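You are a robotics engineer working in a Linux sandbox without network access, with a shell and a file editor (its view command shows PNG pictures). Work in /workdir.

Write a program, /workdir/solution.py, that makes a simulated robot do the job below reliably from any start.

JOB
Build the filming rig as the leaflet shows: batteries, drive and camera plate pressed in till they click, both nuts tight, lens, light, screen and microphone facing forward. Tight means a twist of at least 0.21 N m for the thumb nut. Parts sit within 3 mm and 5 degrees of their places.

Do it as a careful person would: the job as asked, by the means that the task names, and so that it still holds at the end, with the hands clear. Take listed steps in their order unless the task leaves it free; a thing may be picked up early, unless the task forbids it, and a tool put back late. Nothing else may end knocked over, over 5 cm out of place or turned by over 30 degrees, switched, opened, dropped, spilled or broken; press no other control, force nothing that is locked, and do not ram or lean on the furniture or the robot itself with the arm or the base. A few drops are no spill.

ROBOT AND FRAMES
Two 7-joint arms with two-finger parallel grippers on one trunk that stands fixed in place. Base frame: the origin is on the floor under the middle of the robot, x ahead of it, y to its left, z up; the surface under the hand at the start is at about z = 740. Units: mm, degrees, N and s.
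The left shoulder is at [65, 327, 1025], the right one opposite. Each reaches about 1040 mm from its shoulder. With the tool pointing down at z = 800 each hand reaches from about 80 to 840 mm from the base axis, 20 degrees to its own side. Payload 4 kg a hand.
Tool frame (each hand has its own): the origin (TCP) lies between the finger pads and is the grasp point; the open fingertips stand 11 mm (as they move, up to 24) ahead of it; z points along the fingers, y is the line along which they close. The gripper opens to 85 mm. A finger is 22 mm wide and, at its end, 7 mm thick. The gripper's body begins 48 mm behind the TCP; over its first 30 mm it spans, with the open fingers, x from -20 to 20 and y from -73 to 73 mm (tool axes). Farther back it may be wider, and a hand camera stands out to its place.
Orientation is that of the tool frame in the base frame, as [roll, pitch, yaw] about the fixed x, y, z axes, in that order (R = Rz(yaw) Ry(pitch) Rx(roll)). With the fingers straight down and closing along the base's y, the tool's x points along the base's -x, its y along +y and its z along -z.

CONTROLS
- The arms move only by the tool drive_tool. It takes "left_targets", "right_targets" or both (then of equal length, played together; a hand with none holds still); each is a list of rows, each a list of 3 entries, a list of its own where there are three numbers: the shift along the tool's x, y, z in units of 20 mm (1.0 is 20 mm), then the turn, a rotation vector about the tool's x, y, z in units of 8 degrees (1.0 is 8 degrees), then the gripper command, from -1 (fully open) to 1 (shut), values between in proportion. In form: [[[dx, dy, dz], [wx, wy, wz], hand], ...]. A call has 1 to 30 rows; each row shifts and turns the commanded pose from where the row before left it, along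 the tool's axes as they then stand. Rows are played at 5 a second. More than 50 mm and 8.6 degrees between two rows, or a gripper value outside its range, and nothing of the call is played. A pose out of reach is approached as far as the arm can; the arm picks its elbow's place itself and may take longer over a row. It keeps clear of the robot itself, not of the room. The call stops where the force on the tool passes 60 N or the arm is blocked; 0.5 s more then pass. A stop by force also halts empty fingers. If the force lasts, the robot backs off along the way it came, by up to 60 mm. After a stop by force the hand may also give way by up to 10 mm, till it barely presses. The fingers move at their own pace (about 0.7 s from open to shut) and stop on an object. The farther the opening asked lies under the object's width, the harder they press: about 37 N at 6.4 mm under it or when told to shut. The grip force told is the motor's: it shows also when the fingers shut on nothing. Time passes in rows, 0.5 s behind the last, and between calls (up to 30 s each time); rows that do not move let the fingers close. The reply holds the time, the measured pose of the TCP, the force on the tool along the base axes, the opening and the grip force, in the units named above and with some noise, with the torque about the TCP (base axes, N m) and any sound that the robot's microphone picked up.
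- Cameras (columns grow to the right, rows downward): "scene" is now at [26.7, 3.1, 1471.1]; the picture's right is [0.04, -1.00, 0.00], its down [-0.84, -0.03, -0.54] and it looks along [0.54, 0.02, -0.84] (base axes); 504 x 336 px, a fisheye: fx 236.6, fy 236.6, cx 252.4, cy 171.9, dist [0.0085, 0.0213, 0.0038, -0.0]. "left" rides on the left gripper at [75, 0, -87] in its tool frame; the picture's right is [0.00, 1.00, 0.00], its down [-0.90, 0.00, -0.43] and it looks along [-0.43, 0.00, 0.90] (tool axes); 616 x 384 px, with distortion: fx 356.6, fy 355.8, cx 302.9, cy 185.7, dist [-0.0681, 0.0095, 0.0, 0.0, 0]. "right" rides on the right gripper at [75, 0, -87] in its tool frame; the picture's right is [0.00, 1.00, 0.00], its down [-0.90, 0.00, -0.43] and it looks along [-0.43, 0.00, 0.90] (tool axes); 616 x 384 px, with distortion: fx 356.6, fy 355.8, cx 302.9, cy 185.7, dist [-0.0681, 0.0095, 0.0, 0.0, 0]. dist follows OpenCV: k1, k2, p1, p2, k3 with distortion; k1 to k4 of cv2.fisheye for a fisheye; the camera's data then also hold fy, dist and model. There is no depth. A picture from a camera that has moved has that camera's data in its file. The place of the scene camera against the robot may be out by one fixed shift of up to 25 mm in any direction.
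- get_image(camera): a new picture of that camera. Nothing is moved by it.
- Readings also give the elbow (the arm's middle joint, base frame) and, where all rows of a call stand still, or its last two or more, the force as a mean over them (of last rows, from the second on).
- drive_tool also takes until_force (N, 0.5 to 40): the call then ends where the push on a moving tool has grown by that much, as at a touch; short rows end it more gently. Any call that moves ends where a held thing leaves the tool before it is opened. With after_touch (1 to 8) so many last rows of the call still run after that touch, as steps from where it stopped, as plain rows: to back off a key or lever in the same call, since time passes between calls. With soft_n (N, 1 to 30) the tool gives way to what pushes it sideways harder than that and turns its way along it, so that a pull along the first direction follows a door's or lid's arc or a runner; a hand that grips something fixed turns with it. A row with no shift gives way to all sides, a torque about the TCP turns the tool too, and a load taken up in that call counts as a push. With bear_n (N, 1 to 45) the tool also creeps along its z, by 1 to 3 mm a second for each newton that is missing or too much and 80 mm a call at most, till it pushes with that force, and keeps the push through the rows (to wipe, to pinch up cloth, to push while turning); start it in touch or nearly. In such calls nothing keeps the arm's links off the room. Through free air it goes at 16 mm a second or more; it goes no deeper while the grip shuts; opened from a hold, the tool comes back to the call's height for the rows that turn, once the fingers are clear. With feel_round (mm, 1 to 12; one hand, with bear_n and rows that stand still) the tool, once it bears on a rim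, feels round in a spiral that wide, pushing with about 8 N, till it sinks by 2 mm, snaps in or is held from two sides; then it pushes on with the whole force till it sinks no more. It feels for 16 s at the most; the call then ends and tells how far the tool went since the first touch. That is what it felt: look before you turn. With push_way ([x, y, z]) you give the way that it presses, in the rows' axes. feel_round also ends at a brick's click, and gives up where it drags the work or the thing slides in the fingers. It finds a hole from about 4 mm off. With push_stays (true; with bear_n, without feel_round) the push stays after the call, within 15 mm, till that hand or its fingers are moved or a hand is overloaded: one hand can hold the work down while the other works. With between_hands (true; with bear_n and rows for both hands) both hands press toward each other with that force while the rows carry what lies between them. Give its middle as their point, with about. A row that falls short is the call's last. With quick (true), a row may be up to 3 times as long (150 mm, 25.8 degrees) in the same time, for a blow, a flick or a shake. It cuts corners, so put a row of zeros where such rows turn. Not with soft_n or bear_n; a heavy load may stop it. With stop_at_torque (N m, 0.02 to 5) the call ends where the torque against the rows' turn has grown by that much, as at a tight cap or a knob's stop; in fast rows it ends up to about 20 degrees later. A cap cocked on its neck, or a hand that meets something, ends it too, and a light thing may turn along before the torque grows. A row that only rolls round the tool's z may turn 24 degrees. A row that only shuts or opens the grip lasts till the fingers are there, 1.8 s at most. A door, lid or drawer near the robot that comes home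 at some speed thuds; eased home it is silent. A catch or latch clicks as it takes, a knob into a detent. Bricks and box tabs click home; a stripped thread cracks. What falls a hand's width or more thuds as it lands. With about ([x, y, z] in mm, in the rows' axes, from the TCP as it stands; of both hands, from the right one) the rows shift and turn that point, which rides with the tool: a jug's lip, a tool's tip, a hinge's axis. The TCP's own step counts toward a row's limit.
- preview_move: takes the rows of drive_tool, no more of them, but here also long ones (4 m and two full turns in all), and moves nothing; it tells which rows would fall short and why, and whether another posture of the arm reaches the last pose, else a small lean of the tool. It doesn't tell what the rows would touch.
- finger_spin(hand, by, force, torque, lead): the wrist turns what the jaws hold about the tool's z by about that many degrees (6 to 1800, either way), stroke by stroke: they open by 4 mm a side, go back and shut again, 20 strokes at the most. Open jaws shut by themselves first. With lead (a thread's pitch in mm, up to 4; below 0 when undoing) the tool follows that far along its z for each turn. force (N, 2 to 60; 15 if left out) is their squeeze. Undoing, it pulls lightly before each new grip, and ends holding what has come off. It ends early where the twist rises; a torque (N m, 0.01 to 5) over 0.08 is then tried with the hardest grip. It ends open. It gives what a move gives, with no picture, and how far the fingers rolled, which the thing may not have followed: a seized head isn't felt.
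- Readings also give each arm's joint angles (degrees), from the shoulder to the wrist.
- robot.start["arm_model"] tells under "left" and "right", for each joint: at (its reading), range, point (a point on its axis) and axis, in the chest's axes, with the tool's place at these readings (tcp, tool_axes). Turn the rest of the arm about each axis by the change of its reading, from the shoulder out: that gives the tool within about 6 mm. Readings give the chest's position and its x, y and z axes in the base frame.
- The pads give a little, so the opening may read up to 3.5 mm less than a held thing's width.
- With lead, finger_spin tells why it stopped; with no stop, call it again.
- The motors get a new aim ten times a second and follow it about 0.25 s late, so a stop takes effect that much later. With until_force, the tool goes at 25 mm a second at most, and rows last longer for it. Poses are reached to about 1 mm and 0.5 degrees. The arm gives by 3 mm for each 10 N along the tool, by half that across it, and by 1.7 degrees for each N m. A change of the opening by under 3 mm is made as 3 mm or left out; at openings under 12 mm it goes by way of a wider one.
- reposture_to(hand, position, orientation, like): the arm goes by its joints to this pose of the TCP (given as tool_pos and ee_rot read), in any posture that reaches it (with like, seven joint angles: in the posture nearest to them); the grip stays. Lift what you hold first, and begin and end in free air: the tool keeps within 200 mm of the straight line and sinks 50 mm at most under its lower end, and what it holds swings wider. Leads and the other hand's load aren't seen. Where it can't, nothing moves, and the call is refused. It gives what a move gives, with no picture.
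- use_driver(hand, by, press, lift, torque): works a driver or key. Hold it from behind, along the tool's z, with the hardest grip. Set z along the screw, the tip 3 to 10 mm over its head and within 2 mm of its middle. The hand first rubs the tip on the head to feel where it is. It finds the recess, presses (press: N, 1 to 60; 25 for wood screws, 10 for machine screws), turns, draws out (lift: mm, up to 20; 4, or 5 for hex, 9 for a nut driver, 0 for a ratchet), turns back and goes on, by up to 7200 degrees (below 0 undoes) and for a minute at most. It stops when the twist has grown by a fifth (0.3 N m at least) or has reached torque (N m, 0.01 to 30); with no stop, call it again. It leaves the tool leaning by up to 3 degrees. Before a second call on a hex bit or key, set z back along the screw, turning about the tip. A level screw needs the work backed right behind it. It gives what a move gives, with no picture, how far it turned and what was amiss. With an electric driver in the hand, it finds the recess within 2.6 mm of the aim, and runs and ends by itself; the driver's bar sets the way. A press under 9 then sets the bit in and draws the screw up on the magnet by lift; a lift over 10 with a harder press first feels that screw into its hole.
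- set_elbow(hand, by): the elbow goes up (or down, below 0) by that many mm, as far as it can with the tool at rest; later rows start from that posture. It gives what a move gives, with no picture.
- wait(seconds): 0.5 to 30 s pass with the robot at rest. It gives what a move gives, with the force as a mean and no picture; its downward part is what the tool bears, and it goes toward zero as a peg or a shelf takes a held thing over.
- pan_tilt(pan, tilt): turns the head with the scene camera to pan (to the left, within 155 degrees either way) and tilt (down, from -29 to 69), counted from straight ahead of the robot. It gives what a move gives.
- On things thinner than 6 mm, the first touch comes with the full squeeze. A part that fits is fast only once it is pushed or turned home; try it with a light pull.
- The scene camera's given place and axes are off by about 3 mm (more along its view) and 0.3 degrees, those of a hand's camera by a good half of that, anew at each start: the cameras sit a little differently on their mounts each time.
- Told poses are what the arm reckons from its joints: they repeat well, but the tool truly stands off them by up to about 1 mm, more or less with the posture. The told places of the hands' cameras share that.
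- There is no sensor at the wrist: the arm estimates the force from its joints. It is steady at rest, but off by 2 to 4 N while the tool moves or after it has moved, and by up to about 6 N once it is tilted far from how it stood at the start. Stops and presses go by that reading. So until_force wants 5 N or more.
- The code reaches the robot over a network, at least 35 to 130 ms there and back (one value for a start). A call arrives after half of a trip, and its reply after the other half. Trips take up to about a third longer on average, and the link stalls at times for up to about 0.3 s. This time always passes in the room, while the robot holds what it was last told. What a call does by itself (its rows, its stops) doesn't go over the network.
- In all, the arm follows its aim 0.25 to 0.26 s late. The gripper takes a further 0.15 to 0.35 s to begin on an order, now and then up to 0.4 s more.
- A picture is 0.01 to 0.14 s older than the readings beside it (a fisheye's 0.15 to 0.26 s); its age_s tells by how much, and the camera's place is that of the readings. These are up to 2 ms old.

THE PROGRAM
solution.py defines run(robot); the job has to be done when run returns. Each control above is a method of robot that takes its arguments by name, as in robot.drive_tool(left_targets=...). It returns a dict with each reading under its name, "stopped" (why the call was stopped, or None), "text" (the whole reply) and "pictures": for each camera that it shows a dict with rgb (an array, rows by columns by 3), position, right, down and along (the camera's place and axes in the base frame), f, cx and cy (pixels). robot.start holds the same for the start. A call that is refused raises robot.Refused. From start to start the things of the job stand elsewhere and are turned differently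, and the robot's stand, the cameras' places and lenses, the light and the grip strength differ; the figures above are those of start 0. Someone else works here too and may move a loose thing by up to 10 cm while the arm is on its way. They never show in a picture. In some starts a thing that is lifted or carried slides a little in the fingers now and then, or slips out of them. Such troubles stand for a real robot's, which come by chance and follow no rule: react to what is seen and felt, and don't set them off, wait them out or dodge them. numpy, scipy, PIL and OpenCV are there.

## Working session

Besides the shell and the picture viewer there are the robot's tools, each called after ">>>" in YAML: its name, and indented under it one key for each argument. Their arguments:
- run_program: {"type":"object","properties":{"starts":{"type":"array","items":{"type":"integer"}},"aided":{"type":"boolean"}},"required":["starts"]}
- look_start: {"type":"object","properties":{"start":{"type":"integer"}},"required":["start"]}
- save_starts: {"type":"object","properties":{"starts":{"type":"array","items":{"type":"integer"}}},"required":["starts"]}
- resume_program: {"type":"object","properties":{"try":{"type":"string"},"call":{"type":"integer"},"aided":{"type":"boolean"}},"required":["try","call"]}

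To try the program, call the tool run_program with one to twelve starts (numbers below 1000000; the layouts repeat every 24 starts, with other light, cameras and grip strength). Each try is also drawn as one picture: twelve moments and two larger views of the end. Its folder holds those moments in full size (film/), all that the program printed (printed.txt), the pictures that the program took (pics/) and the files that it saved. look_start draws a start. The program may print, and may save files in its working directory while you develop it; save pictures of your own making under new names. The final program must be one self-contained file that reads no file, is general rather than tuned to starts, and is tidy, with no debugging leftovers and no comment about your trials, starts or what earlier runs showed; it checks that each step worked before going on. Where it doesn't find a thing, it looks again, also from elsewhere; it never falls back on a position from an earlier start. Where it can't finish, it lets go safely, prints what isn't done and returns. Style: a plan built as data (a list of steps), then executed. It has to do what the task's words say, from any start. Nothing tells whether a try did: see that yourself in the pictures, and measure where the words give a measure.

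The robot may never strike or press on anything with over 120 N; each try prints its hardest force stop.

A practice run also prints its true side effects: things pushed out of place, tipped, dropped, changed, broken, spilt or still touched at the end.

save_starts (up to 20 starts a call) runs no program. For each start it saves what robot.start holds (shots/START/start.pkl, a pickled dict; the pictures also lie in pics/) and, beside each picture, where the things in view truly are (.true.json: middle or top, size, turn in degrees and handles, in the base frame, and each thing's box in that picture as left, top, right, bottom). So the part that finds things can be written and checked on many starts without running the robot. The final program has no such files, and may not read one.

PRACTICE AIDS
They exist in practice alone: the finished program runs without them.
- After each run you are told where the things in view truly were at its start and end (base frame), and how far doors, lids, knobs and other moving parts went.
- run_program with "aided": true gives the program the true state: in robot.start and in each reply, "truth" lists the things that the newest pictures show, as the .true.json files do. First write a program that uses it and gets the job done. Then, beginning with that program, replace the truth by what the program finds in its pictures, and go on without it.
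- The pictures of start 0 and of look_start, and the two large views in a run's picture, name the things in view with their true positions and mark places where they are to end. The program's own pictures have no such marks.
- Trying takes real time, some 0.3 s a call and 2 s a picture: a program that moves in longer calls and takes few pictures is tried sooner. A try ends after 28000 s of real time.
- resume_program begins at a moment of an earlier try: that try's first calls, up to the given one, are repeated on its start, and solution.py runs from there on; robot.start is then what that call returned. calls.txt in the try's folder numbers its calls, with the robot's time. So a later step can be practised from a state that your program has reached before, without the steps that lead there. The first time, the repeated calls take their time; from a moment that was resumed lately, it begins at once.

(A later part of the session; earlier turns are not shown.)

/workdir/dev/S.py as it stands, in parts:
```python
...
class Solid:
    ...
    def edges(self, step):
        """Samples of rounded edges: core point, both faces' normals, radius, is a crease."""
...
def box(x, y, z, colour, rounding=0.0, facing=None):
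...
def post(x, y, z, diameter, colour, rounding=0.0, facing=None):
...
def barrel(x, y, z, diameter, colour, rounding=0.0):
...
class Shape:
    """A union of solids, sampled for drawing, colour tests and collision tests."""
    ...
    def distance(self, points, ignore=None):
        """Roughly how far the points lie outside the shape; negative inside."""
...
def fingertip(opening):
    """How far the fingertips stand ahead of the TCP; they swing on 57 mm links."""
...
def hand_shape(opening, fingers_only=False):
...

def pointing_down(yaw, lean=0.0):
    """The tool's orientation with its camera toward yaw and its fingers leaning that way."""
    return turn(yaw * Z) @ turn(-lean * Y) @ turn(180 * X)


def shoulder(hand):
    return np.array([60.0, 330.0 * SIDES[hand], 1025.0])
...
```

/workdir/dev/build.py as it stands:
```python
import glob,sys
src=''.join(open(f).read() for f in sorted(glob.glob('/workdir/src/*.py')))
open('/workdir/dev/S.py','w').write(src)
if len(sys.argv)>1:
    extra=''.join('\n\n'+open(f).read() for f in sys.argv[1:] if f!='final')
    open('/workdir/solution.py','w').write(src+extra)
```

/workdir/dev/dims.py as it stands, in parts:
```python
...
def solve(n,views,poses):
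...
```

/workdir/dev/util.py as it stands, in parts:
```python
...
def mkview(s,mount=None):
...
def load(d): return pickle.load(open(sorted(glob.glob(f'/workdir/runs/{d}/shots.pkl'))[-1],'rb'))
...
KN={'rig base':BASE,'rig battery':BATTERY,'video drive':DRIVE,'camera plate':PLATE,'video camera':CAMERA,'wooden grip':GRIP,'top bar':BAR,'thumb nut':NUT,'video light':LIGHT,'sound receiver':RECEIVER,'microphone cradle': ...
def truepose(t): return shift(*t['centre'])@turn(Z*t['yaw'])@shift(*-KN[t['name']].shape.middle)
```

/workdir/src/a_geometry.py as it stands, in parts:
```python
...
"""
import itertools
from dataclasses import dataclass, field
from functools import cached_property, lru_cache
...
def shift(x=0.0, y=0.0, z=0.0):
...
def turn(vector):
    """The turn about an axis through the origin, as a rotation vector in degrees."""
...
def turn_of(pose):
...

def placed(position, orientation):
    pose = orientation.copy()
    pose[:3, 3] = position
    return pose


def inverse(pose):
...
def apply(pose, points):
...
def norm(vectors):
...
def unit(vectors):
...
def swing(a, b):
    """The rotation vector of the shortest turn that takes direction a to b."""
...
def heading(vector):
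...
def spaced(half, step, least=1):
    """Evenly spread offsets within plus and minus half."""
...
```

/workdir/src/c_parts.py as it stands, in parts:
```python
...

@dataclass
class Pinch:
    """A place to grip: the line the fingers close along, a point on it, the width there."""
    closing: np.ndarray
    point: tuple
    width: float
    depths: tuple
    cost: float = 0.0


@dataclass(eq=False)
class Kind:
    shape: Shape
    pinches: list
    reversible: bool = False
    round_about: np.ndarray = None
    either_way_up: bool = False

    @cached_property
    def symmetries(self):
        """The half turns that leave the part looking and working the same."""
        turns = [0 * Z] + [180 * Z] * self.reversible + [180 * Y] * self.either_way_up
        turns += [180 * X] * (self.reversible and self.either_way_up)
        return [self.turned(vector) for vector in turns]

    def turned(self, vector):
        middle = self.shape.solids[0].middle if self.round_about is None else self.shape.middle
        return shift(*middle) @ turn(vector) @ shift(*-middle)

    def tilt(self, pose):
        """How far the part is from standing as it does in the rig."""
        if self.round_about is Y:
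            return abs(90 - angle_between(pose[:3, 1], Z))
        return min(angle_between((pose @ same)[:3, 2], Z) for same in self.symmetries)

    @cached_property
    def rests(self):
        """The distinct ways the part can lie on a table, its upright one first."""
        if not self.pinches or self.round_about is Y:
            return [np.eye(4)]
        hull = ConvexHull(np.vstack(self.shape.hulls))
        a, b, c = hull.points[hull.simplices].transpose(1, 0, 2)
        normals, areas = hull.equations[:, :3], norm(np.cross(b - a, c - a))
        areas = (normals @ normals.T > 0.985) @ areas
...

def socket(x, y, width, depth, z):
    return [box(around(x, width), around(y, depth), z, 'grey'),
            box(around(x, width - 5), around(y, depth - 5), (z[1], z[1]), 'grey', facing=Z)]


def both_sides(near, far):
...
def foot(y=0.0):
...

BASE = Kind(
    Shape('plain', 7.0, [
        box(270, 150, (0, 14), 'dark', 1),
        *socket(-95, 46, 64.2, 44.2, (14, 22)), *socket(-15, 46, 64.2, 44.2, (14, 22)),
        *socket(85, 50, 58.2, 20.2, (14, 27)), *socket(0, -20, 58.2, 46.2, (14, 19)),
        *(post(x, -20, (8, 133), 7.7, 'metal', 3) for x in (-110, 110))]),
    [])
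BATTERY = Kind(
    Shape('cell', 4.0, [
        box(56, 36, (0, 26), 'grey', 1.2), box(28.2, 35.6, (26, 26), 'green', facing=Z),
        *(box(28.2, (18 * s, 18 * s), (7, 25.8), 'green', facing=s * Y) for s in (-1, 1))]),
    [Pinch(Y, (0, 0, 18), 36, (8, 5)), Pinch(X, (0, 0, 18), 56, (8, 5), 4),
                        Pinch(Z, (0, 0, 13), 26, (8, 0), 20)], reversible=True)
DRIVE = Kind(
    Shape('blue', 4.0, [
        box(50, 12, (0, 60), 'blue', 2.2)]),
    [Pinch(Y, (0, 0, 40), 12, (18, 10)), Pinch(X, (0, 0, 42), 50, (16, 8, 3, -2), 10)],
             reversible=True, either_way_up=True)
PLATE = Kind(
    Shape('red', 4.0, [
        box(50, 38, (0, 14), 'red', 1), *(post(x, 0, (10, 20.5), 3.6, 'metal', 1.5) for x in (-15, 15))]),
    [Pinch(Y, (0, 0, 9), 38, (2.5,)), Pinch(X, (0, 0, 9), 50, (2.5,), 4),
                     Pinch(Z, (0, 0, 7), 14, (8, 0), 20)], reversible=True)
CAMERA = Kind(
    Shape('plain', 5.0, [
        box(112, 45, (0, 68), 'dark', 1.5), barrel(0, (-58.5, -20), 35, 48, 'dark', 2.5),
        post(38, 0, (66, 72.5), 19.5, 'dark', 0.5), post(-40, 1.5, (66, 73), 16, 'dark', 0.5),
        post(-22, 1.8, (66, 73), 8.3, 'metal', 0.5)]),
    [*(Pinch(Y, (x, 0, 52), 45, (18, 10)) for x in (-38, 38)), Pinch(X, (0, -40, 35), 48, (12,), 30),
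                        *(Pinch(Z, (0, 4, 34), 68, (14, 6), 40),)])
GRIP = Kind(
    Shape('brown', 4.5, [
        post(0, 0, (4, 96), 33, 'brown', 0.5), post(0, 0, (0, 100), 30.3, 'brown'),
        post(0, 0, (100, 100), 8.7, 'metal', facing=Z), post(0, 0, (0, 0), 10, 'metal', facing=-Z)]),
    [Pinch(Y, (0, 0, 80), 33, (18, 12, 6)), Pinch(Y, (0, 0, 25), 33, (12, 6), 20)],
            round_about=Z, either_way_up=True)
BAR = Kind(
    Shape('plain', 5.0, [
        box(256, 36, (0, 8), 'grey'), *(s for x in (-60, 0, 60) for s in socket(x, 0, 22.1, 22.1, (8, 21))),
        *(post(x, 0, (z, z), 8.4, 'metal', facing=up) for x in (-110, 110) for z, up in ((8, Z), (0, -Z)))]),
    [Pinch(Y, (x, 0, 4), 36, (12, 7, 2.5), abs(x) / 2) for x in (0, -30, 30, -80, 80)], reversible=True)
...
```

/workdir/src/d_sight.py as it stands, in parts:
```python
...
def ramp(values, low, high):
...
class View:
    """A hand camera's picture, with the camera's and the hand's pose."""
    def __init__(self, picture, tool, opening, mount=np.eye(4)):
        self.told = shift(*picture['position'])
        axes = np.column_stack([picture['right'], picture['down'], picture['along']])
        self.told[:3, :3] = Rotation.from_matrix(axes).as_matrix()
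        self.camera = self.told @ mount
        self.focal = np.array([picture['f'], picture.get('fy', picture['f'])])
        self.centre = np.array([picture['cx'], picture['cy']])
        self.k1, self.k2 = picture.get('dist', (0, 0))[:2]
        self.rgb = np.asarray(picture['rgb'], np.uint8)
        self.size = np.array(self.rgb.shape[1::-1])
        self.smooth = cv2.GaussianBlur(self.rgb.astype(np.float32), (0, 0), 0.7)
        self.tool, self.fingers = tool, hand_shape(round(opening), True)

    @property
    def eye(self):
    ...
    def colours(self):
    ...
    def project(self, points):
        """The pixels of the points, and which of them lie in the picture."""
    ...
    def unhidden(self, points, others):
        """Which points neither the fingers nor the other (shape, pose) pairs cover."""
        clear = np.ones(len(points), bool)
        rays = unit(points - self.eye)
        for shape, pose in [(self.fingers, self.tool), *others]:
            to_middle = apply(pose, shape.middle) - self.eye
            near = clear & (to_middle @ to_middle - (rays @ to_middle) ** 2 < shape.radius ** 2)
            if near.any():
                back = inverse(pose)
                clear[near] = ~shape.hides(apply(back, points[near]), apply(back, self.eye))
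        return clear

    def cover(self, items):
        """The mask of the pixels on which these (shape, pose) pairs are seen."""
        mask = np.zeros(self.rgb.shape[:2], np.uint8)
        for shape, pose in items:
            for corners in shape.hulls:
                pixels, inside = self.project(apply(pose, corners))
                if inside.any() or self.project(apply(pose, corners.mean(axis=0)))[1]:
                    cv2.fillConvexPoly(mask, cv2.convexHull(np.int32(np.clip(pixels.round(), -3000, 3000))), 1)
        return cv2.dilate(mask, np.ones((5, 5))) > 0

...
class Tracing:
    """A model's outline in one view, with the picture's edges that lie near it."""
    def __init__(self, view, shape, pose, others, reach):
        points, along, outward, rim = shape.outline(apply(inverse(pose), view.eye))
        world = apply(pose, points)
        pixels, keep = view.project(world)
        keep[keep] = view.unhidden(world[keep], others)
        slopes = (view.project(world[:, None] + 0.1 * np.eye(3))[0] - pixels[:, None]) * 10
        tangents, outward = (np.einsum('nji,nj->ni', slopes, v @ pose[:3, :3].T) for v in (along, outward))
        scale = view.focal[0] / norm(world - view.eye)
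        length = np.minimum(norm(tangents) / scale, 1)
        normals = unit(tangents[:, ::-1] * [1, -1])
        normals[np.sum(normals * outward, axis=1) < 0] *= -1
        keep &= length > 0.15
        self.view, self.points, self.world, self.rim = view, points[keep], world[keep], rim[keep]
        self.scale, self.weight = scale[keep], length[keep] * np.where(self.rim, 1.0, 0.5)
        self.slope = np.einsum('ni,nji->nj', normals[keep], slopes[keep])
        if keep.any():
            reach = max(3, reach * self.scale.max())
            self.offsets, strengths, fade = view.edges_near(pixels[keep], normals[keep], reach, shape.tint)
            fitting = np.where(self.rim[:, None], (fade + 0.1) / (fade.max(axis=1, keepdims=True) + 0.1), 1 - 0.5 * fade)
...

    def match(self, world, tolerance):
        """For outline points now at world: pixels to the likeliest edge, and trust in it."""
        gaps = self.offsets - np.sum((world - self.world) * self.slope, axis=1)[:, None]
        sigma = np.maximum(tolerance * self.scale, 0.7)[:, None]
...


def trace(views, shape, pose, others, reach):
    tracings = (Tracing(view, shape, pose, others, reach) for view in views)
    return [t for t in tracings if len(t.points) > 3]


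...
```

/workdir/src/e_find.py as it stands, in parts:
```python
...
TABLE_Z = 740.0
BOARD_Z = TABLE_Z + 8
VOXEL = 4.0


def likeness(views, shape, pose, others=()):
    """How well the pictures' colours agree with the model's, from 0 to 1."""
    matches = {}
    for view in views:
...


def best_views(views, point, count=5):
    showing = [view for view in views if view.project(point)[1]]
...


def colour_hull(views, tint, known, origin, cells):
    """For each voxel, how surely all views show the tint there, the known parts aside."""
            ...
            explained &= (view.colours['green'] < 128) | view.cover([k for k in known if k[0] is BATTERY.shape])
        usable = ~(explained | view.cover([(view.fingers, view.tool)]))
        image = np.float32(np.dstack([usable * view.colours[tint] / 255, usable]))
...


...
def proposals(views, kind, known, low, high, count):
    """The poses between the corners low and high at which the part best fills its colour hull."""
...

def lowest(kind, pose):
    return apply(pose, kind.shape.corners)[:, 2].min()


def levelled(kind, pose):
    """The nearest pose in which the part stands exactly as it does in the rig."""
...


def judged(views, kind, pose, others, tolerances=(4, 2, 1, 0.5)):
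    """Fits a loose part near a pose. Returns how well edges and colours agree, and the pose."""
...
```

```bash
cd /workdir && python3 - <<'E'
s=open('src/c_parts.py').read()
a=s.index("BASE = Kind(")
s=s[:a]+'''BASE = Kind(
    'base',
    Shape('plain', 7.0, [
        box(270, 150, (2, 16), 'dark', 1),
        *socket(-95, 46, 64.2, 44.2, (16, 24)), *socket(-15, 46, 64.2, 44.2, (16, 24)),
        *socket(85, 50, 58.2, 20.2, (16, 29)), *socket(0, -20, 58.2, 46.2, (16, 21)),
        *(post(x, -20, (-0.9, 133.5), 7.7, 'metal', 3) for x in (-110, 110))]),
    [])
BATTERY = Kind(
    'battery',
    Shape('cell', 4.0, [
        box(56, 36, (0, 26), 'grey', 1.2), box(28.2, 35.6, (26, 26), 'green', facing=Z),
        *(box(28.2, (18 * s, 18 * s), (7, 25.8), 'green', facing=s * Y) for s in (-1, 1))]),
    [*(Pinch(Y, (x, 0, 19), 36, (8, 5), abs(x) / 2) for x in (0, -13, 13)),
     Pinch(X, (0, 0, 19), 56, (8, 5), 8), Pinch(Z, (0, 0, 13), 26, (8, 0), 20)],
    reversible=True)
DRIVE = Kind(
    'drive',
    Shape('blue', 4.0, [box(50, 12, (0, 60), 'blue', 2.2)]),
    [Pinch(Y, (0, 0, 40), 12, (16, 10)), Pinch(X, (0, 0, 42), 50, (16, 8, 3, -2), 15)],
    reversible=True, either_way_up=True)
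PLATE = Kind(
    'camera plate',
    Shape('red', 4.0, [
        box(50, 38, (0, 14), 'red', 1), *(post(x, 0, (10, 20.5), 3.6, 'metal', 1.5) for x in (-15, 15))]),
    [Pinch(Y, (0, 0, 9), 38, (2, 0)), Pinch(X, (0, 0, 9), 50, (2, 0), 4), Pinch(Z, (0, 0, 7), 14, (8, 0), 20)],
    reversible=True)
CAMERA = Kind(
    'camera',
    Shape('plain', 5.0, [
        box(112, 45, (0, 68), 'dark', 1.5), barrel(0, (-58.5, -20), 35, 48, 'dark', 2.5),
        post(38, 0, (66, 72.5), 19.5, 'dark', 0.5), post(-40, 1.5, (66, 73), 16, 'dark', 0.5),
        post(-22, 1.8, (66, 73), 8.3, 'metal', 0.5)]),
    [*(Pinch(Y, (x, 0, 52), 45, (18, 10)) for x in (-39, 39)),
     Pinch(X, (0, -40, 35), 48, (12,), 40), Pinch(Z, (0, 4, 34), 68, (14, 6), 40)])
GRIP = Kind(
    'wooden grip',
    Shape('brown', 4.5, [
        post(0, 0, (4, 96), 33, 'brown', 0.5), post(0, 0, (0, 100), 30.3, 'brown'),
        post(0, 0, (100, 100), 8.7, 'metal', facing=Z), post(0, 0, (0, 0), 10, 'metal', facing=-Z)]),
    [Pinch(Y, (0, 0, 80), 33, (18, 12, 6))],
    round_about=Z, either_way_up=True)
BAR = Kind(
    'top bar',
    Shape('plain', 5.0, [
        box(256, 36, (0, 8), 'grey'), *(s for x in (-60, 0, 60) for s in socket(x, 0, 22.1, 22.1, (8, 21))),
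        *(post(x, 0, (z, z), 8.4, 'metal', facing=up) for x in (-110, 110) for z, up in ((8, Z), (0, -Z)))]),
    [Pinch(Y, (x, 0, 4), 36, (12, 7, 2), abs(x) / 2) for x in (0, -30, 30, -80, 80)],
    reversible=True)
NUT = Kind(
    'thumb nut',
    Shape('red', 2.5, [
        post(0, 0, (0, 14), 28.3, 'red', 2), post(0, 0, (14, 14), 8.1, 'metal', facing=Z),
        post(0, 0, (0, 0), 8.5, 'metal', facing=-Z)]),
    [Pinch(Y, (0, 0, 7), 29, (4, 1.5))],
    round_about=Z, either_way_up=True)
LIGHT = Kind(
    'light',
    Shape('plain', 4.0, [
        box(72, 18, (20, 70.5), 'dark', 1), foot(-2.4), box(70, (-17, -8), (20, 25), 'dark'),
        box(64, (-9, -9), (25, 66.5), 'white', facing=-Y),
        *(box(x, (-16.7, -8), (20, 72), 'dark') for x in both_sides(33.7, 36)),
        *(box(x, (-16.7, -14.6), (20, 72), 'dark') for x in both_sides(28.1, 36))]),
    [Pinch(Y, (0, 0, 52), 18, (18, 10)), Pinch(X, (0, -3, 52), 72, (16, 8, 3), 15)])
RECEIVER = Kind(
    'receiver',
    Shape('plain', 3.0, [
        box(36, 18, (22, 56), 'white', 1.8), foot(), box(26, (-9, -9), (34, 51), 'screen', facing=-Y)]),
    [Pinch(Y, (0, 0, 40), 18, (16, 10)), Pinch(X, (0, 0, 42), 36, (16, 8, 3, 0), 4)])
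CRADLE = Kind(
    'cradle',
    Shape('red', 3.0, [
        box(29.7, 44.4, (20, 24), 'red', 0.7), foot(),
        *(box(29.7, y, (22, 28), 'red') for y in both_sides(16.4, 22.2)),
        *(box(x, y, (22, 43.5), 'red') for x in both_sides(10.4, 14.85) for y in both_sides(16.4, 22.2))]),
    [Pinch(Y, (0, 0, 25), 44.4, (8, 5)), Pinch(X, (0, 0, 23), 29.7, (6, 3), 3)],
    reversible=True)
FILTER = Kind(
    'filter',
    Shape('orange', 4.0, [box(64, 3, (0, 62), 'orange', 0.3)]),
    [Pinch(Y, (0, 0, 54), 3, (5, 2.5, 10)), Pinch(X, (0, 0, 48), 64, (8, 0.5, -4), 40)],
    reversible=True, either_way_up=True)
MICROPHONE = Kind(
    'microphone',
    Shape('plain', 4.0, [
        barrel(0, (-40, 64.5), 0, 19.5, 'dark', 1.5), barrel(0, 30, 0, 24, 'grey', 0.5),
        barrel(0, (-63.5, -40), 0, 26.2, 'grey', 6), barrel(0, (-52, -27.5), 0, 26.2, 'grey', 1)]),
    [Pinch(X, (0, 0, 0), 24, (9, 6))],
    round_about=Y)

# The most distinct parts come first, so that they can be ruled out when the rest is sought.
KIT = (BASE, DRIVE, FILTER, GRIP, GRIP, PLATE, CRADLE, NUT, NUT, CAMERA, BAR, BATTERY, BATTERY,
       MICROPHONE, LIGHT, RECEIVER)
'''
s=s.replace('''class Kind:
    shape: Shape''','''class Kind:
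    name: str
    shape: Shape''')
s=s.replace('''    def turned(self, vector):''','''    @cached_property
    def equivalents(self):
        """The symmetries, with a round part's turns about its axis added in small steps."""
        spins = [0 * Z] if self.round_about is None else np.outer(range(0, 360, 15), self.round_about)
        return np.array([same @ self.turned(spin) for same in self.symmetries for spin in spins])

    @cached_property
    def grasps(self):
        """Every way to hold the part: each pinch at each pitch and depth, either way round."""
        grasps = []
        for pinch in self.pinches:
            frame = shift(*pinch.point) @ turn(swing(Y, pinch.closing))
            for yaw, pitch, (rank, depth) in itertools.product((0, 180), range(0, 360, 15), enumerate(pinch.depths)):
                tool = frame @ pointing_down(yaw, pitch) @ shift(z=depth - fingertip(pinch.width))
                grasps.append(Grasp(tool, pinch.width, pinch.cost + 8 * rank))
        return grasps

    def turned(self, vector):''')
s=s.replace('''@dataclass(eq=False)
class Kind''','''@dataclass
class Grasp:
    """The tool's pose in a part's frame, and the width between the fingers."""
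    tool: np.ndarray
    width: float
    cost: float = 0.0


@dataclass(eq=False)
class Kind''')
s=s.replace('''def socket(''','''@dataclass(eq=False)
class Part:
    """One thing of the kit. It has no pose while it is not found."""
    kind: Kind
    pose: np.ndarray = None
    first_pose: np.ndarray = None
    grasp: Grasp = None
    in_rig: bool = False

    @property
    def body(self):
        return self.kind.shape, self.pose


def socket(''',1)
open('src/c_parts.py','w').write(s)

s=open('src/a_geometry.py').read()
s=s.replace('''def placed(''','''def pointing_down(yaw, lean=0.0):
    """The tool's orientation with its camera toward yaw and its fingers leaning that way."""
    return turn(yaw * Z) @ turn(-lean * Y) @ turn(180 * X)


def placed(''')
open('src/a_geometry.py','w').write(s)

s=open('src/d_sight.py').read()
s=s.replace('''        self.tool, self.fingers = tool, hand_shape(round(opening), True)
''','''        self.tool, self.blockers = tool, [(hand_shape(round(opening), True), tool)]
''')
s=s.replace("[(self.fingers, self.tool), *others]","[*self.blockers, *others]")
s=s.replace("Which points neither the fingers nor the other (shape, pose) pairs cover.","Which points neither the hand nor the other bodies cover. A body is a (shape, pose) pair.")
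s=s.replace('''    def cover(self, items):
        """The mask of the pixels on which these (shape, pose) pairs are seen."""''','''    def cover(self, bodies):
        """The mask of the pixels on which these bodies are seen."""''').replace("for shape, pose in items:","for shape, pose in bodies:")
s=s.replace("self.view, self.points, self.world, self.rim = view, points[keep], world[keep], rim[keep]","self.view, self.world, self.rim = view, world[keep], rim[keep]")
s=s.replace('''    def match(self, world, tolerance):
        """For outline points now at world: pixels to the likeliest edge, and trust in it."""
        gaps = self.offsets - np.sum((world - self.world) * self.slope, axis=1)[:, None]''','''    def match(self, move, tolerance):
        """For each outline point after a small move: pixels to the likeliest edge, and trust in it."""
        gaps = self.offsets - np.sum((apply(move, self.world) - self.world) * self.slope, axis=1)[:, None]''')
a=s.index("def trace(")
s=s[:a]+'''def trace(views, bodies, others, reach):
    tracings = (Tracing(view, *body, [*others, *bodies[:k], *bodies[k + 1:]], reach)
                for view in views for k, body in enumerate(bodies))
    return [t for t in tracings if len(t.world) > 3]


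def nudge(step, pivot):
    return shift(*(pivot + step[:3])) @ turn(step[3:]) @ shift(*-pivot)


def leverage(slope, arms):
    """Pixels per mm of shift and per degree of turn."""
    return np.hstack([slope, np.radians(np.cross(arms, slope))])


# How far a fit may stray from its first guess, along and about three axes.
FREE = (30, 30, 30, 30, 30, 30)
STANDING = (30, 30, 0.3, 0.001, 0.001, 30)
COARSE_TO_FINE = (4, 2, 1, 0.5)


def fit(views, bodies, others=(), freedom=FREE, tolerances=COARSE_TO_FINE, axes=None):
    """Moves bodies as one till their edges lie on the pictures' edges.

    Returns that move and the share of their outline that the pictures bear out.
    """
    if axes is None:
        axes = shift(*apply(bodies[0][1], bodies[0][0].middle))
    pivot, to_world = axes[:3, 3], np.kron(np.eye(2), axes[:3, :3])
    stiffness = to_world @ np.diag(1 / np.square(np.array(freedom, float))) @ to_world.T
    whole, strayed, support = np.eye(4), np.zeros(6), 0.0
    for tolerance in tolerances:
        tracings = trace(views, [(shape, whole @ pose) for shape, pose in bodies], others, 2.5 * tolerance)
        if not tracings:
            return whole, 0.0
        weight = np.concatenate([t.weight for t in tracings])
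        rows = np.vstack([leverage(t.slope, t.world - pivot) for t in tracings])
        move = np.eye(4)
        for _ in range(4):
            gaps, trust = np.hstack([t.match(move, tolerance) for t in tracings])
            weighted = rows.T * (weight * trust / (1 + tolerance) ** 2)
            step = np.linalg.solve(weighted @ rows + stiffness + 0.02 * np.eye(6),
                                   weighted @ gaps - stiffness @ strayed)
            move, strayed = nudge(step, pivot) @ move, strayed + step
        whole, support = move @ whole, weight @ trust / weight.sum()
    return whole, support


def calibrate(views, shape, pose, others):
    """The camera's true seat on the hand, from views of a standing body from several sides."""
    mount, strayed = np.eye(4), np.zeros(12)
    stiffness = np.diag(1 / np.square([30, 30, 0.01, 0.01, 0.01, 30, 1.0, 1.0, 1.0, 0.2, 0.2, 0.2]))
    for tolerance in (4, 3, 2, 1.5, 1, 0.7, 0.5, 0.3, 0.3):
        pivot, matrix, pull = apply(pose, shape.middle), stiffness.copy(), -stiffness @ strayed
        for t in trace(views, [(shape, pose)], others, 2.5 * tolerance):
            axes = t.view.camera[:3, :3]
            rows = np.hstack([leverage(t.slope, t.world - pivot),
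                              -leverage(t.slope @ axes, (t.world - t.view.eye) @ axes)])
            gaps, trust = t.match(np.eye(4), tolerance)
            matrix += rows.T * (trust * t.weight) @ rows
            pull += rows.T @ (trust * t.weight * gaps)
        step = np.linalg.solve(matrix, pull)
        pose, mount = nudge(step[:6], pivot) @ pose, mount @ shift(*step[6:9]) @ turn(step[9:])
        strayed += step
        for view in views:
            view.camera = view.told @ mount
    return mount


def likeness(views, shape, pose, others=()):
    """How well the pictures' colours agree with the model's, from 0 to 1."""
    matches = {}
    for view in views:
        world = apply(pose, shape.skin + 0.4 * shape.skin_normals)
        pixels, seen = view.project(world)
        seen &= np.sum(unit(view.eye - world) @ pose[:3, :3] * shape.skin_normals, axis=1) > 0.2
        seen[seen] = view.unhidden(world[seen], [(shape, pose), *others])
        for colour in set(shape.skin_colours[seen]) - {'metal'}:
            columns, rows = pixels[seen & (shape.skin_colours == colour)].round().astype(int).T
            matches.setdefault(colour, []).extend(view.colours[colour][rows, columns] / 255)
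    if not matches:
        return 0.0
    return np.average([np.mean(m) for m in matches.values()], weights=[min(len(m), 12) for m in matches.values()])


def scored(views, shape, pose, others, **options):
    """Fits one body. Returns how well its edges and colours agree with the pictures, and its pose."""
    move, support = fit(views, [(shape, pose)], others, **options)
    return support * likeness(views, shape, move @ pose, others), move @ pose


def highest(results):
    return max(results, key=lambda result: result[0], default=(0.0, None))
'''
open('src/d_sight.py','w').write(s)

s=open('src/e_find.py').read()
a=s.index("def likeness");b=s.index("def best_views")
s=s[:a]+s[b:]
s=s.replace("view.cover([(view.fingers, view.tool)])","view.cover(view.blockers)")
s=s.replace("VOXEL = 4.0\n","VOXEL = 4.0\nPLAUSIBLE, CONVINCING = 0.2, 0.36\n")
a=s.index("def lowest");b=s.index("def levelled")
s=s[:a]+s[b:]
a=s.index("def judged")
s=s[:a]+'''class Bench:
    """What is known of the work place: the green board, its wooden stands and the parts."""

    def __init__(self):
        self.parts = [Part(kind, in_rig=kind is BASE) for kind in KIT]
        self.base = self.parts[0]
        self.board, self.half, self.stands = None, None, None

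    def bodies(self, *left_out):
        return [part.body for part in self.parts if part.pose is not None and not part.grasp and part not in left_out]

    def off_board(self, points):
        """How far the points lie outside the board's outline; negative over the board."""
        return np.max(np.abs(apply(inverse(self.board), points)[..., :2]) - self.half, axis=-1)

    def headroom(self, points, doubt):
        """How far the lowest point is above the table or the board, taken as larger by doubt."""
        return np.min(points[:, 2] - np.where(self.off_board(points) < doubt, BOARD_Z, TABLE_Z))

    def find_board(self, views):
        origin = np.array([100.0, -900.0, BOARD_Z])
        green = colour_hull(views, 'board', [], origin, (250, 450, 1))[..., 0] > 0.3
        green = ndimage.binary_opening(green, iterations=2)
        labels, count = ndimage.label(ndimage.binary_dilation(green, iterations=5))
        if not count:
            raise Setback('the board is not in view')
        cells = np.argwhere(green & (labels == np.bincount(labels[green]).argmax()))
        middle, size, angle = cv2.minAreaRect(np.float32(origin[:2] + VOXEL * cells))
        quarters = round(angle / 90)
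        self.board = shift(*middle, BOARD_Z) @ turn((angle - 90 * quarters) * Z)
        self.half = np.roll(size, quarters) / 2 + VOXEL

    def find_stands(self, views):
        origin = self.board[:3, 3] + [*-(self.half + 40), VOXEL]
        cells = (*np.int32((2 * self.half + 80) / VOXEL), 4)
        points = origin + VOXEL * np.argwhere(colour_hull(views, 'wood', self.bodies(), origin, cells) > 0.3)
        self.stands = points[self.off_board(points) < -12]

    def judge(self, views, part, pose):
        """Fits a loose part near a pose, standing or not. Returns a score from 0 to 1 and the pose."""
        kind, shape, others = part.kind, part.kind.shape, self.bodies(part)
        views = best_views(views, apply(pose, shape.solids[0].middle))
        results = [scored(views, shape, pose, others)]
        guess = min(results[0][1], pose, key=lambda p: kind.tilt(p) > 8)
        if kind.tilt(guess) <= 8:
            guess = levelled(kind, guess)
            height = self.headroom(apply(guess, shape.corners), -3)
            score, guess = scored(views, shape, shift(z=-height * (abs(height) < 8)) @ guess, others, freedom=STANDING)
            results = [(1.08 * score, guess)] + results * (kind is not BASE)
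        score, pose = highest(results)
        above_ground = ramp(self.headroom(apply(pose, shape.corners), -8), -14, -3)
        return score * above_ground * (1.0 if kind.tilt(pose) < 35 else 0.85), pose

    def seek(self, views, part, top):
        """The best (score, pose) for a part anywhere on or near the board, its foot no higher than top."""
        kind, reach = part.kind, self.half + 110
        alike = ('plain', 'cell') if kind.shape.tint in ('plain', 'cell') else (kind.shape.tint,)
        known = [body for body in self.bodies(part) if body[0].tint in alike]
        low, high = np.append(self.board[:2, 3] - reach, TABLE_Z), np.append(self.board[:2, 3] + reach, top)
        best = highest(self.judge(views, part, pose) for pose in proposals(views, kind, known, low, high, 8))
        flips = [kind.turned(180 * axis) for axis in (X, Y, Z) if best[0] > 0]
        flips = [flip for flip in flips if not any(np.allclose(flip, same) for same in kind.symmetries)]
        return highest([best] + [self.judge(views, part, best[1] @ flip) for flip in flips])

    def take_stock(self, views):
        """Confirms the loose parts where they were, and seeks those that are not there."""
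        loose = [part for part in self.parts if not part.in_rig and not part.grasp]
        for part in loose:
            if part.pose is not None:
                score, pose = self.judge(views, part, part.pose)
                part.pose = pose if score > CONVINCING else None
        for part in loose:
            if part.pose is None:
                score, pose = self.seek(views, part, BOARD_Z + 16)
                if score < CONVINCING and part.first_pose is not None:
                    score, pose = highest([(score, pose), self.seek(views, part, BOARD_Z + 150)])
                if score > PLAUSIBLE:
                    part.pose, part.first_pose = pose, pose if part.first_pose is None else part.first_pose
        self.find_stands(views)

    @property
    def rig(self):
        return [part for part in self.parts if part.in_rig]

    def move_rig(self, move):
        for part in self.rig:
            part.pose = move @ part.pose

    def follow_rig(self, views, tolerances=COARSE_TO_FINE):
        """Fits the rig as a whole where it was; tells whether it is still there."""
        move, support = fit(views, [part.body for part in self.rig], self.bodies(*self.rig), STANDING, tolerances)
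        if support > PLAUSIBLE:
            self.move_rig(move)
        return support > PLAUSIBLE

    def find_rig(self, views):
        if self.base.pose is None or not self.follow_rig(best_views(views, self.base.pose[:3, 3])):
            fresh = Bench()
            fresh.board, fresh.half = self.board, self.half
            score, pose = fresh.seek(views, fresh.base, BOARD_Z)
            if score < PLAUSIBLE / 2:
                raise Setback('the base is not in view')
            self.base.pose = pose if self.base.pose is None else self.base.pose
            self.move_rig(pose @ inverse(self.base.pose))
'''
open('src/e_find.py','w').write(s)
E
cat > src/f_motion.py <<'E'


# ------------------------------------------------------------------------------ motion

UPPER_ARM, FOREARM, WRIST_TO_TCP = 420.8, 314.4, 309.5
SIDES = {'left': 1, 'right': -1}
WIDE_OPEN = 85.0


class Setback(Exception):
    """A move or a step did not go as planned."""


def shoulder(hand):
    return np.array([60.0, 330.0 * SIDES[hand], 1025.0])


def to_wrist(hand, tool):
    return tool[:3, 3] - WRIST_TO_TCP * tool[:3, 2] - shoulder(hand)


def posture(hand, tool):
    """The joint angles that reach a tool pose with the elbow at its highest."""
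    wrist = to_wrist(hand, tool)
    stretch, bearing, side = norm(wrist), heading(wrist), SIDES[hand]
    cosines = [(UPPER_ARM ** 2 + stretch ** 2 - FOREARM ** 2) / (2 * UPPER_ARM * stretch),
               (stretch ** 2 - UPPER_ARM ** 2 - FOREARM ** 2) / (2 * UPPER_ARM * FOREARM)]
    rise, bend = np.degrees(np.arccos(np.clip(cosines, -1, 1)))
    pitch = np.degrees(np.arccos(wrist[2] / stretch)) - rise
    rest = turn(-(pitch + bend) * Y) @ turn(-bearing * Z) @ tool
    twist, nod, roll = heading(rest[:, 2]), np.degrees(np.arccos(np.clip(rest[2, 2], -1, 1))), -heading(rest[2])
    return np.array([-side * bearing, pitch, 0.0, bend, side * twist, nod, side * roll])


def strain(hand, tool):
    """How awkward a tool pose is for the arm; infinite where it is out of reach."""
    joints, stretch = np.abs(posture(hand, tool)), norm(to_wrist(hand, tool))
    spare = np.array([(stretch - 250) / 3, (728 - stretch) / 2, 120 - joints[0], 120 - joints[4],
                      115 - joints[5], joints[5] - 4, 168 - joints[6]])
    return np.inf if spare.min() < 0 else 30 * np.sum(np.exp(-spare / 7))


def within_reach(hand, tool):
    """The tool pose, moved level toward the shoulder as far as it has to be."""
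    wrist = to_wrist(hand, tool)
    outward = wrist * [1, 1, 0]
    excess = norm(outward) - np.sqrt(max(715 ** 2 - wrist[2] ** 2, 0))
    return shift(*(-max(excess, 0) * unit(outward))) @ tool


class Arm:
    """One arm with its gripper, its camera and its load. aim is the pose that the rows have commanded."""

    def __init__(self, robot, hand):
        self.robot, self.hand, self.reply = robot, hand, robot.start
        self.aim, self.opening = self.pose, min(self.width, WIDE_OPEN)
        self.mount, self.load = np.eye(4), None
        self.parking = shift(380, 520 * SIDES[hand], 1200) @ pointing_down(90 * SIDES[hand])

    def reading(self, name):
        return np.array(self.reply[f'{self.hand}_{name}'], float)

    @property
    def pose(self):
        pose = shift(*self.reading('tool_pos'))
        pose[:3, :3] = Rotation.from_euler('xyz', self.reading('ee_rot'), degrees=True).as_matrix()
        return pose

    @property
    def width(self):
        return float(self.reading('grip_width'))

    def holds(self, width):
        return max(1.5, width - 4.5) < self.width < width + 3

    def command(self, control, **arguments):
        """Calls one of the robot's controls; tells whether it ran without a stop."""
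        try:
            self.reply = getattr(self.robot, control)(**arguments)
        except self.robot.Refused as refusal:
            raise Setback(f'{control} was refused: {refusal}') from refusal
        self.aim = self.pose
        return not self.reply['stopped']

    def row(self, move=np.eye(4)):
        return [(move[:3, 3] / 20).tolist(), (turn_of(move) / 8).tolist(), 1 - 2 * self.opening / WIDE_OPEN]

    def play(self, rows, **options):
        return all(self.command('drive_tool', **{f'{self.hand}_targets': rows[first:first + 30]}, **options)
                   for first in range(0, len(rows), 30))

    def line(self, *goals, stride=40.0, **options):
        """Moves straight through poses, by stride mm a row; tells whether nothing stopped it."""
        poses = [self.aim]
        for goal in goals:
            start = poses[-1]
            way, twist = goal[:3, 3] - start[:3, 3], turn_of(inverse(start) @ goal)
            count = int(max(norm(way) / stride, norm(twist) / min(stride, 8))) + 1
            poses += [shift(*(k / count * way)) @ start @ turn(k / count * twist) for k in range(1, count + 1)]
        arrived = self.play([self.row(inverse(a) @ b) for a, b in zip(poses, poses[1:])], **options)
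        if arrived:
            self.aim = goals[-1]
        return arrived

    def move(self, *goals, **options):
        """Like line, where nothing should be in the way."""
        if not self.line(*goals, **options):
            raise Setback(self.reply['stopped'])

    def settle(self, goal):
        """Moves to a near pose and takes out what the joints' friction leaves over."""
        for _ in range(3):
            self.aim = self.pose
            if norm(self.aim[:3, 3] - goal[:3, 3]) < 0.4 and norm(turn_of(inverse(self.aim) @ goal)) < 0.2:
                break
            self.move(goal)

    def swing_to(self, goal):
        """Moves through free air by the joints, ending with the elbow up."""
        orientation = Rotation.from_matrix(goal[:3, :3]).as_euler('xyz', degrees=True)
        if not self.command('reposture_to', hand=self.hand, position=goal[:3, 3].tolist(),
                            orientation=orientation.tolist(), like=posture(self.hand, goal).tolist()):
            raise Setback(self.reply['stopped'])

    def bear_down(self, force, **options):
        """Pushes straight down with a force; tells whether something clicked."""
        self.play([self.row()] * 4, bear_n=force, push_way=(-self.aim[2, :3]).tolist(), **options)
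        return self.heard_click

    @property
    def heard_click(self):
        return bool(re.search(r'heard:.*(snap|click)', self.reply['text']))

    def set_opening(self, opening):
        self.opening = float(np.clip(opening, 0, WIDE_OPEN))
        self.play([self.row()] * 2)

    def look(self):
        self.line(self.aim)
        picture = self.robot.get_image(camera=self.hand)['pictures'][self.hand]
        return View(picture, self.pose, self.width, self.mount)
E
sed -i 's/^import itertools$/import itertools\nimport re/; s/import dataclass, field/import dataclass/' src/a_geometry.py
cat > src/g_plan.py <<'E'


# ---------------------------------------------------------------------- grasp planning

STEEPEST_LEAN = 70.0
PICK_PLAY, PLACE_PLAY = (16, 9), (9,)


@dataclass
class Reach:
    """A tool pose at which the fingers open or shut, and how wide they may open there."""
    cost: float = np.inf
    tool: np.ndarray = None
    opening: float = None


@dataclass
class Target:
    """Poses, each with a cost, at any of which a part may be; the tool comes straight down from rise above."""
    poses: list
    costs: list
    rise: float = 30.0
    lean: float = STEEPEST_LEAN
    plays: tuple = PLACE_PLAY


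@dataclass
class Transfer:
    """A way to take a part such that the same hand can put it at a target."""
    cost: float = np.inf
    part: Part = None
    hand: str = None
    grasp: Grasp = None
    pick: Reach = None


def cheapest(options):
    return min(options, key=lambda option: option.cost)


class Planner:
    """Chooses the hand, the grasp and the tool poses for moving one part."""

    def __init__(self, bench, part):
        self.bench, self.part, self.kind = bench, part, part.kind
        self.obstacles = np.vstack([bench.stands, *(apply(pose, shape.points) for shape, pose in bench.bodies(part))])

    def crowding(self, tool, width, opening):
        """What it costs that the hand comes near things at a tool pose and on the way up from it."""
        shut, spread = hand_shape(round(width)), hand_shape(round(opening))
        corners = apply(tool, np.vstack([*shut.hulls[:2], *spread.hulls]))
        floor = self.bench.headroom(corners, 4)
        if floor < 0.3 or corners[:, 0].min() < 110:
            return np.inf
        near = self.obstacles[np.all((self.obstacles > corners.min(axis=0) - 12)
                                     & (self.obstacles < corners.max(axis=0) + 12), axis=1)]
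        gap = min(shape.distance(apply(inverse(tool), near - height * Z)).min(initial=12)
                  for shape, height in ((shut, 0), (spread, 0), (spread, 30), (spread, 70)))
        if gap < 0.5:
            return np.inf
        behind_board = apply(inverse(self.bench.board), corners[corners[:, 2] < 1080])[:, 0].max() - self.bench.half[0]
        return 40 * np.exp(-gap / 2.5) + 15 * np.exp(-floor) + 0.8 * max(behind_board - 10, 0)

    def candidates(self, target, grasp):
        """The (cost, tool pose) pairs that bring the part to a target, the most upright first."""
        tools = (np.array(target.poses)[:, None] @ self.kind.equivalents @ grasp.tool).reshape(-1, 4, 4)
        leans = np.degrees(np.arccos(np.clip(-tools[:, 2, 2], -1, 1)))
        costs = np.repeat(target.costs, len(self.kind.equivalents)) + leans ** 2 / 60 + leans / 4
        return [(costs[k], tools[k]) for k in np.argsort(costs) if leans[k] < target.lean]

    def reach(self, hand, target, grasp, limit=np.inf):
        """The cheapest way, under a limit, for a hand to have the part at a target in this grasp."""
        best = Reach(limit)
        for cost, tool in self.candidates(target, grasp):
            if cost >= best.cost:
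                break
            cost += max(strain(hand, tool), strain(hand, shift(z=target.rise) @ tool))
            for rank, play in enumerate(target.plays):
                if cost + 12 * rank < best.cost:
                    opening = min(max(grasp.width + play, 15), WIDE_OPEN)
                    total = cost + 12 * rank + self.crowding(tool, grasp.width, opening)
                    best = cheapest([best, Reach(total, tool, opening)])
        return best if best.tool is not None else Reach()

    def fits_hand(self, grasp):
        points = apply(inverse(grasp.tool), self.kind.shape.points)
        return all(hand_shape(round(grasp.width + play)).distance(points).min() > 1 for play in (4, 12))

    def transfer(self, target, hands=tuple(SIDES)):
        """The cheapest way to take the part where it lies and put it at a target."""
        source, best, promising = Target([self.part.pose], [0], plays=PICK_PLAY), Transfer(), []
        for grasp in self.kind.grasps:
            picks = self.candidates(source, grasp)
            places = picks and self.candidates(target, grasp)
            if places:
                promising.append((grasp.cost + picks[0][0] + places[0][0], grasp))
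        for least, grasp in sorted(promising, key=lambda pair: pair[0]):
            if least >= best.cost:
                break
            for hand in hands if self.fits_hand(grasp) else ():
                pick = self.reach(hand, source, grasp, best.cost - grasp.cost)
                if pick.tool is not None:
                    place = self.reach(hand, target, grasp, best.cost - grasp.cost - pick.cost)
                    best = cheapest([best, Transfer(grasp.cost + pick.cost + place.cost, self.part, hand, grasp, pick)])
        return best

    def free_spots(self, next_hand):
        """A few (cost, place) pairs on the board that have room and that both hands reach, if they can."""
        bench, room = self.bench, norm((self.kind.shape.high - self.kind.shape.low)[:2]) / 2
        grid = itertools.product(spaced(bench.half[0] - 35, 25), spaced(bench.half[1] - 35, 25), [0])
        rated, spots = [], []
        for spot in apply(bench.board, list(grid)):
            clear = norm(self.obstacles[:, :2] - spot[:2]).min() - min(room, 60)
            strains = {hand: strain(hand, shift(*(spot + 90 * Z)) @ pointing_down(0)) for hand in SIDES}
            cost = min(strains[next_hand], 80) + min(max(strains.values()), 15) + 30 * np.exp(-clear / 20)
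            rated.append((cost + 20 * np.exp(bench.off_board(spot) / 40), spot))
        for cost, spot in sorted(rated, key=lambda pair: pair[0]):
            if len(spots) < 8 and all(norm(spot - other) > 70 for _, other in spots):
                spots.append((cost, spot))
        return spots

    def stopover(self, seat):
        """Where to set the part down so that it can be taken anew for its seat, upright if possible."""
        kind = self.kind
        if kind is FILTER:
            return Target([self.part.first_pose], [0])
        next_hand = min(SIDES, key=lambda hand: norm(seat[:3, 3] - shoulder(hand)))
        poses, costs = [], []
        for (cost, spot), rest, yaw in itertools.product(self.free_spots(next_hand), kind.rests, range(0, 360, 30)):
            lying = turn(yaw * Z) @ rest @ shift(*-kind.shape.middle)
            if kind.tilt(lying) < max(kind.tilt(self.part.pose) - 45, 1):
                poses.append(shift(*(spot - apply(lying, kind.shape.corners)[:, 2].min() * Z)) @ lying)
                costs.append(cost + 2 * kind.tilt(lying))
        return Target(poses, costs)
E
python3 dev/build.py; sed -i 's/t.points/t.world/' dev/util.py; cat > dev/t.py <<'E'
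from util import *
S=load('008_start0')
mount={}
for h,ix in (('left',(0,1,2)),('right',(3,4,5))):
    V=[mkview(S[i]) for i in ix];B=shift(438,33,748)@turn(-89*Z)
    mount[h]=calibrate(V,BASE.shape,B,());m,s=fit(V,[(BASE.shape,B)],freedom=STANDING);B=m@B
    print(h,mount[h][:3,3],turn_of(mount[h]),B[:3,3],turn_of(B),s)
seats=[(-95,46,16),(-15,46,16),(85,50,16),(0,-20,16),(0,-20,30),(-110,-20,16),(110,-20,16),(0,-20,116),(-110,-20,124),(110,-20,124),(60,-20,124),(0,-20,124),(-60,-17.6,124),(-60,-29.4,150),(60,-20,163.5)]
idx=[(6+3*k,7+3*k,8+3*k) for k in range(8)]+[(30,31,35),(36,37,41)]+[(42+3*k,43+3*k,44+3*k) for k in range(5)]
b=Bench();b.board=shift(480,36,748);b.half=np.array([170,440.]);b.base.pose=B
def near(s,p): return min((t for t in s['truth'] if t['name']==s['tag']),key=lambda t:norm(np.array(t['centre'])-p))
for seat,(i,j,k) in zip(seats,idx):
    K=KN[S[i]['tag']];part=[p for p in b.parts if p.kind is K and p.pose is None][0];v=mkview(S[i],mount)
    P=truepose(near(S[i],v.tool[:3,3]));sc,Q=b.judge([v],part,P)
    d=lambda P,Q,A=np.eye(4):np.r_[A[:3,:3].T@(apply(Q,K.shape.middle)-apply(P,K.shape.middle)),A[:3,:3].T@turn_of(Q@inverse(P))].round(1)
    print(K.name,'pick',round(sc,2),d(P,Q))
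    v=mkview(S[j],mount);P=truepose(near(S[j],v.tool[:3,3]))
    for fr in ((.7,.4,.7,.4,.7,.4),(30,.4,30,.4,30,.4)):
        sc,Q=scored([v],K.shape,P,(),freedom=fr,tolerances=(2,1,.5),axes=v.tool@shift(z=10));print('    hand',round(sc,2),d(P,Q,v.tool),end='')
    v.blockers.append((K.shape,Q));t=time.time()
    m,s=fit([v],[p.body for p in b.rig],(),STANDING,(2,1,.5));G=B@shift(*seat);print('\n    rig',round(s,2),(apply(m,G[:3,3])-G[:3,3]).round(1),turn_of(m)[2].round(2),round(time.time()-t,1),'off:',[round(fit([v],[(p.kind.shape,shift(*o)@p.pose) for p in b.rig],(),STANDING,(2,1,.5))[1],2) for o in ((20,15,0),(0,30,0),(-30,0,0))],end='')
    v=mkview(S[k],mount);sc,Q=scored([v],K.shape,G,b.bodies(),freedom=(2,2,1,1,1,2),tolerances=(2,1,.5));print('   end',round(sc,2),d(G,Q,B))
    part.pose=G;part.in_rig=True
E
export OMP_NUM_THREADS=1; python3 dev/t.py | sed 's/np.float64//g; s/  */ /g'
```

```text
left [ 2.18 -1.54 -0.81] [ 0.12 0.14 -0.07] [437.86 32.64 747.99] [ -0. 0. -88.81] 0.5996079965344018
right [-0.42 0.6 -3.83] [-0.2 -0.07 -0.01] [438.37 32.58 747.98] [ -0. 0. -88.9] 0.6719230755893548
battery pick 0.5 [-0.8 -1.2 -0.4 -0. 0. 0.5]
 hand 0.5 [ 0.4 -0.1 0.1 -0. 0.1 -0. ] hand 0.51 [ 0.6 -0.1 -0.1 -0. -0.1 -0. ]
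 rig 0.75 [-0.6 -0.2 0.1] 0.12 0.0 off: [(0.06), (0.39), (0.15)] end 0.52 [ 0.1 0.3 0.6 -0.2 -0.3 0.7]
battery pick 0.48 [-0.2 -1.2 -0.4 -0. 0. 0.5]
 hand 0.46 [-0.1 0. 0.3 -0.1 0.1 -0.1] hand 0.45 [-0.2 0. 0.5 -0. 0. -0.1]
 rig 0.63 [-0.3 -0.2 0. ] 0.03 0.0 off: [(0.06), (0.37), (0.12)] end 0.58 [ 0. 0.3 0.4 -0.1 -0.2 -0.1]
drive pick 0.81 [-0.2 -0.7 -0.6 -0. 0. 0.3]
 hand 0.66 [-0.3 -0. -0.5 0.1 -0.4 -0.1] hand 0.69 [-0.3 -0. -0.6 0.1 -0.6 -0.1]
 rig 0.7 [-0.1 -0.6 0.1] -0.08 0.0 off: [(0.12), (0.36), (0.14)] end 0.66 [ 0.2 0.5 0.7 -0.3 -0.4 -0.2]
camera plate pick 0.67 [ 0.2 -0.8 -0. 0. 0. 0.6]
 hand 0.48 [ 0.7 0. 0.2 0. -0.2 -0. ] hand 0.46 [ 0.9 0.1 -0.1 0. -0.2 -0. ]
 rig 0.45 [ 0.2 -0.3 0.2] 0.4 0.0 off: [(0.07), (0.13), (0.11)] end 0.46 [-0.2 -0.3 0.6 -0.1 0.2 0.2]
camera pick 0.58 [ 0.4 -1.4 -0.1 -0. 0. -0.3]
 hand 0.56 [ 0.5 0.7 0.8 -0.2 -0.1 -0.3] hand 0.56 [ 0.5 0.7 0.8 -0.2 -0. -0.3]
 rig 0.54 [ 0.5 -0.2 -0.1] 0.37 0.0 off: [(0.05), (0.19), (0.27)] end 0.59 [ 0.5 -1. -1.1 -0.6 0.3 -0.5]
wooden grip pick 0.34 [-0.9 -2.1 2.6 -0. 0. 0. ]
 hand 0.26 [0.6 0.2 0.4 0.1 0.4 0. ] hand 0.27 [-1.4 0.4 3. 0.1 2. -0. ]
 rig 0.46 [-0.2 -0.2 0. ] 0.33 0.0 off: [(0.06), (0.18), (0.11)] end 0.35 [ 1.1 -0.2 0.4 0.3 0.1 0. ]
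wooden grip pick 0.4 [ 0.8 0.9 3.1 -0.2 -0. 0. ]
 hand 0.44 [-0.2 -0.1 -0.3 -0.1 0.1 0. ] hand 0.43 [-2.6 -0.3 2.8 -0.1 2.1 0. ]
 rig 0.49 [ 0.2 -0. 0. ] -0.25 0.0 off: [(0.05), (0.18), (0.19)] end 0.43 [ 0.6 0.4 0.3 -0.2 0.7 0. ]
top bar pick 0.77 [-0.2 -0.5 0.8 0.8 2.6 -0.2]
 hand 0.73 [-0.8 0.9 -0.7 -0. -1.7 0.2] hand 0.76 [-1. 0.9 -1.1 -0. -2.8 0.2]
 rig 0.56 [ 0.5 -0.1 0.1] -0.14 0.0 off: [(0.1), (0.23), (0.14)] end 0.76 [0.1 0.7 0.7 0.3 0.1 0.3]
thumb nut pick 0.43 [ 0.2 2.2 -3.7 7.2 -4.4 -0.1]
 hand 0.45 [ 0.3 0.1 0. -0. -0. -0. ] hand 0.45 [ 0.7 0.1 -0.5 -0. 0.1 0. ]
 rig 0.55 [ 0. -0.2 0.2] -0.04 0.0 off: [(0.07), (0.27), (0.11)] end 0.53 [-0.1 -0.4 0.2 -0. 0. 0. ]
thumb nut pick 0.5 [ 0.5 -2.5 -1.2 -5.3 -2.9 0. ]
 hand 0.51 [-0.5 0.2 -0.3 -0. -0.1 0. ] hand 0.51 [-0.7 0.2 -0.1 -0. -0.9 -0. ]
 rig 0.62 [ 0.7 -0.7 -0.1] 0.13 0.0 off: [(0.1), (0.28), (0.13)] end 0.57 [-0. 0.3 0.3 0.1 0.1 -0. ]
cradle pick 0.55 [-0. -0.6 3.1 -0.2 0.2 0.2]
 hand 0.6 [-1.1 -0.1 -1.9 -0.1 -0.2 -0.1] hand 0.62 [-0.6 -0.1 -2.8 -0. 1. -0.1]
 rig 0.6 [ 0.4 -0.5 0.3] 0.07 0.0 off: [(0.08), (0.32), (0.16)] end 0.62 [ 0.8 0.8 2.1 0.1 -0.6 0. ]
receiver pick 0.87 [-0.6 -0.7 -0.3 -0. -0. -0. ]
 hand 0.59 [-1.2 -0.7 -0.7 -0.1 -1.2 -0.2] hand 0.6 [-1.3 -0.7 -0.8 -0.1 -2.3 -0.2]
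 rig 0.5 [-0.7 -0.4 0.4] 0.18 0.0 off: [(0.09), (0.22), (0.1)] end 0.68 [ 0.7 -0.4 0.5 -0.1 -0.2 0.3]
light pick 0.65 [-0.6 -0.5 -0.2 -0. 0. -0.1]
 hand 0.57 [-1.7 0.1 -0.3 -0. -0.5 0. ] hand 0.59 [-1.9 0.1 -0.3 -0.1 -0.7 0.1]
 rig 0.57 [ 0.1 -0.5 0.1] 0.13 0.0 off: [(0.11), (0.27), (0.15)] end 0.62 [ 1.2 0.5 0.5 0.9 -0.3 0.1]
filter pick 0.01 [ 4.7 -0.4 5.4 0.7 -1.5 -0.1]
 hand 0.46 [ 0. 0.3 0. -0.3 0. 0.2] hand 0.41 [ 3.5 0.3 3.6 -0.3 2.9 0.2]
 rig 0.5 [-0.3 -0.1 0. ] 0.17 0.0 off: [(0.12), (0.26), (0.14)] end 0.25 [0.2 0.3 0. 0.3 0. 0.2]
microphone pick 0.48 [ 0.3 -0.3 1.6 -0. 1. -0. ]
 hand 0.62 [ 0.4 0.3 -1.2 -0. 0.9 -0.3] hand 0.65 [ 0.8 0.4 -2. -0. 2.4 -0.2]
 rig 0.57 [-0. -0.4 0.4] 0.09 0.1 off: [(0.15), (0.28), (0.12)] end 0.59 [-0.1 1. 1.5 -0.7 -0. 0.4]
```

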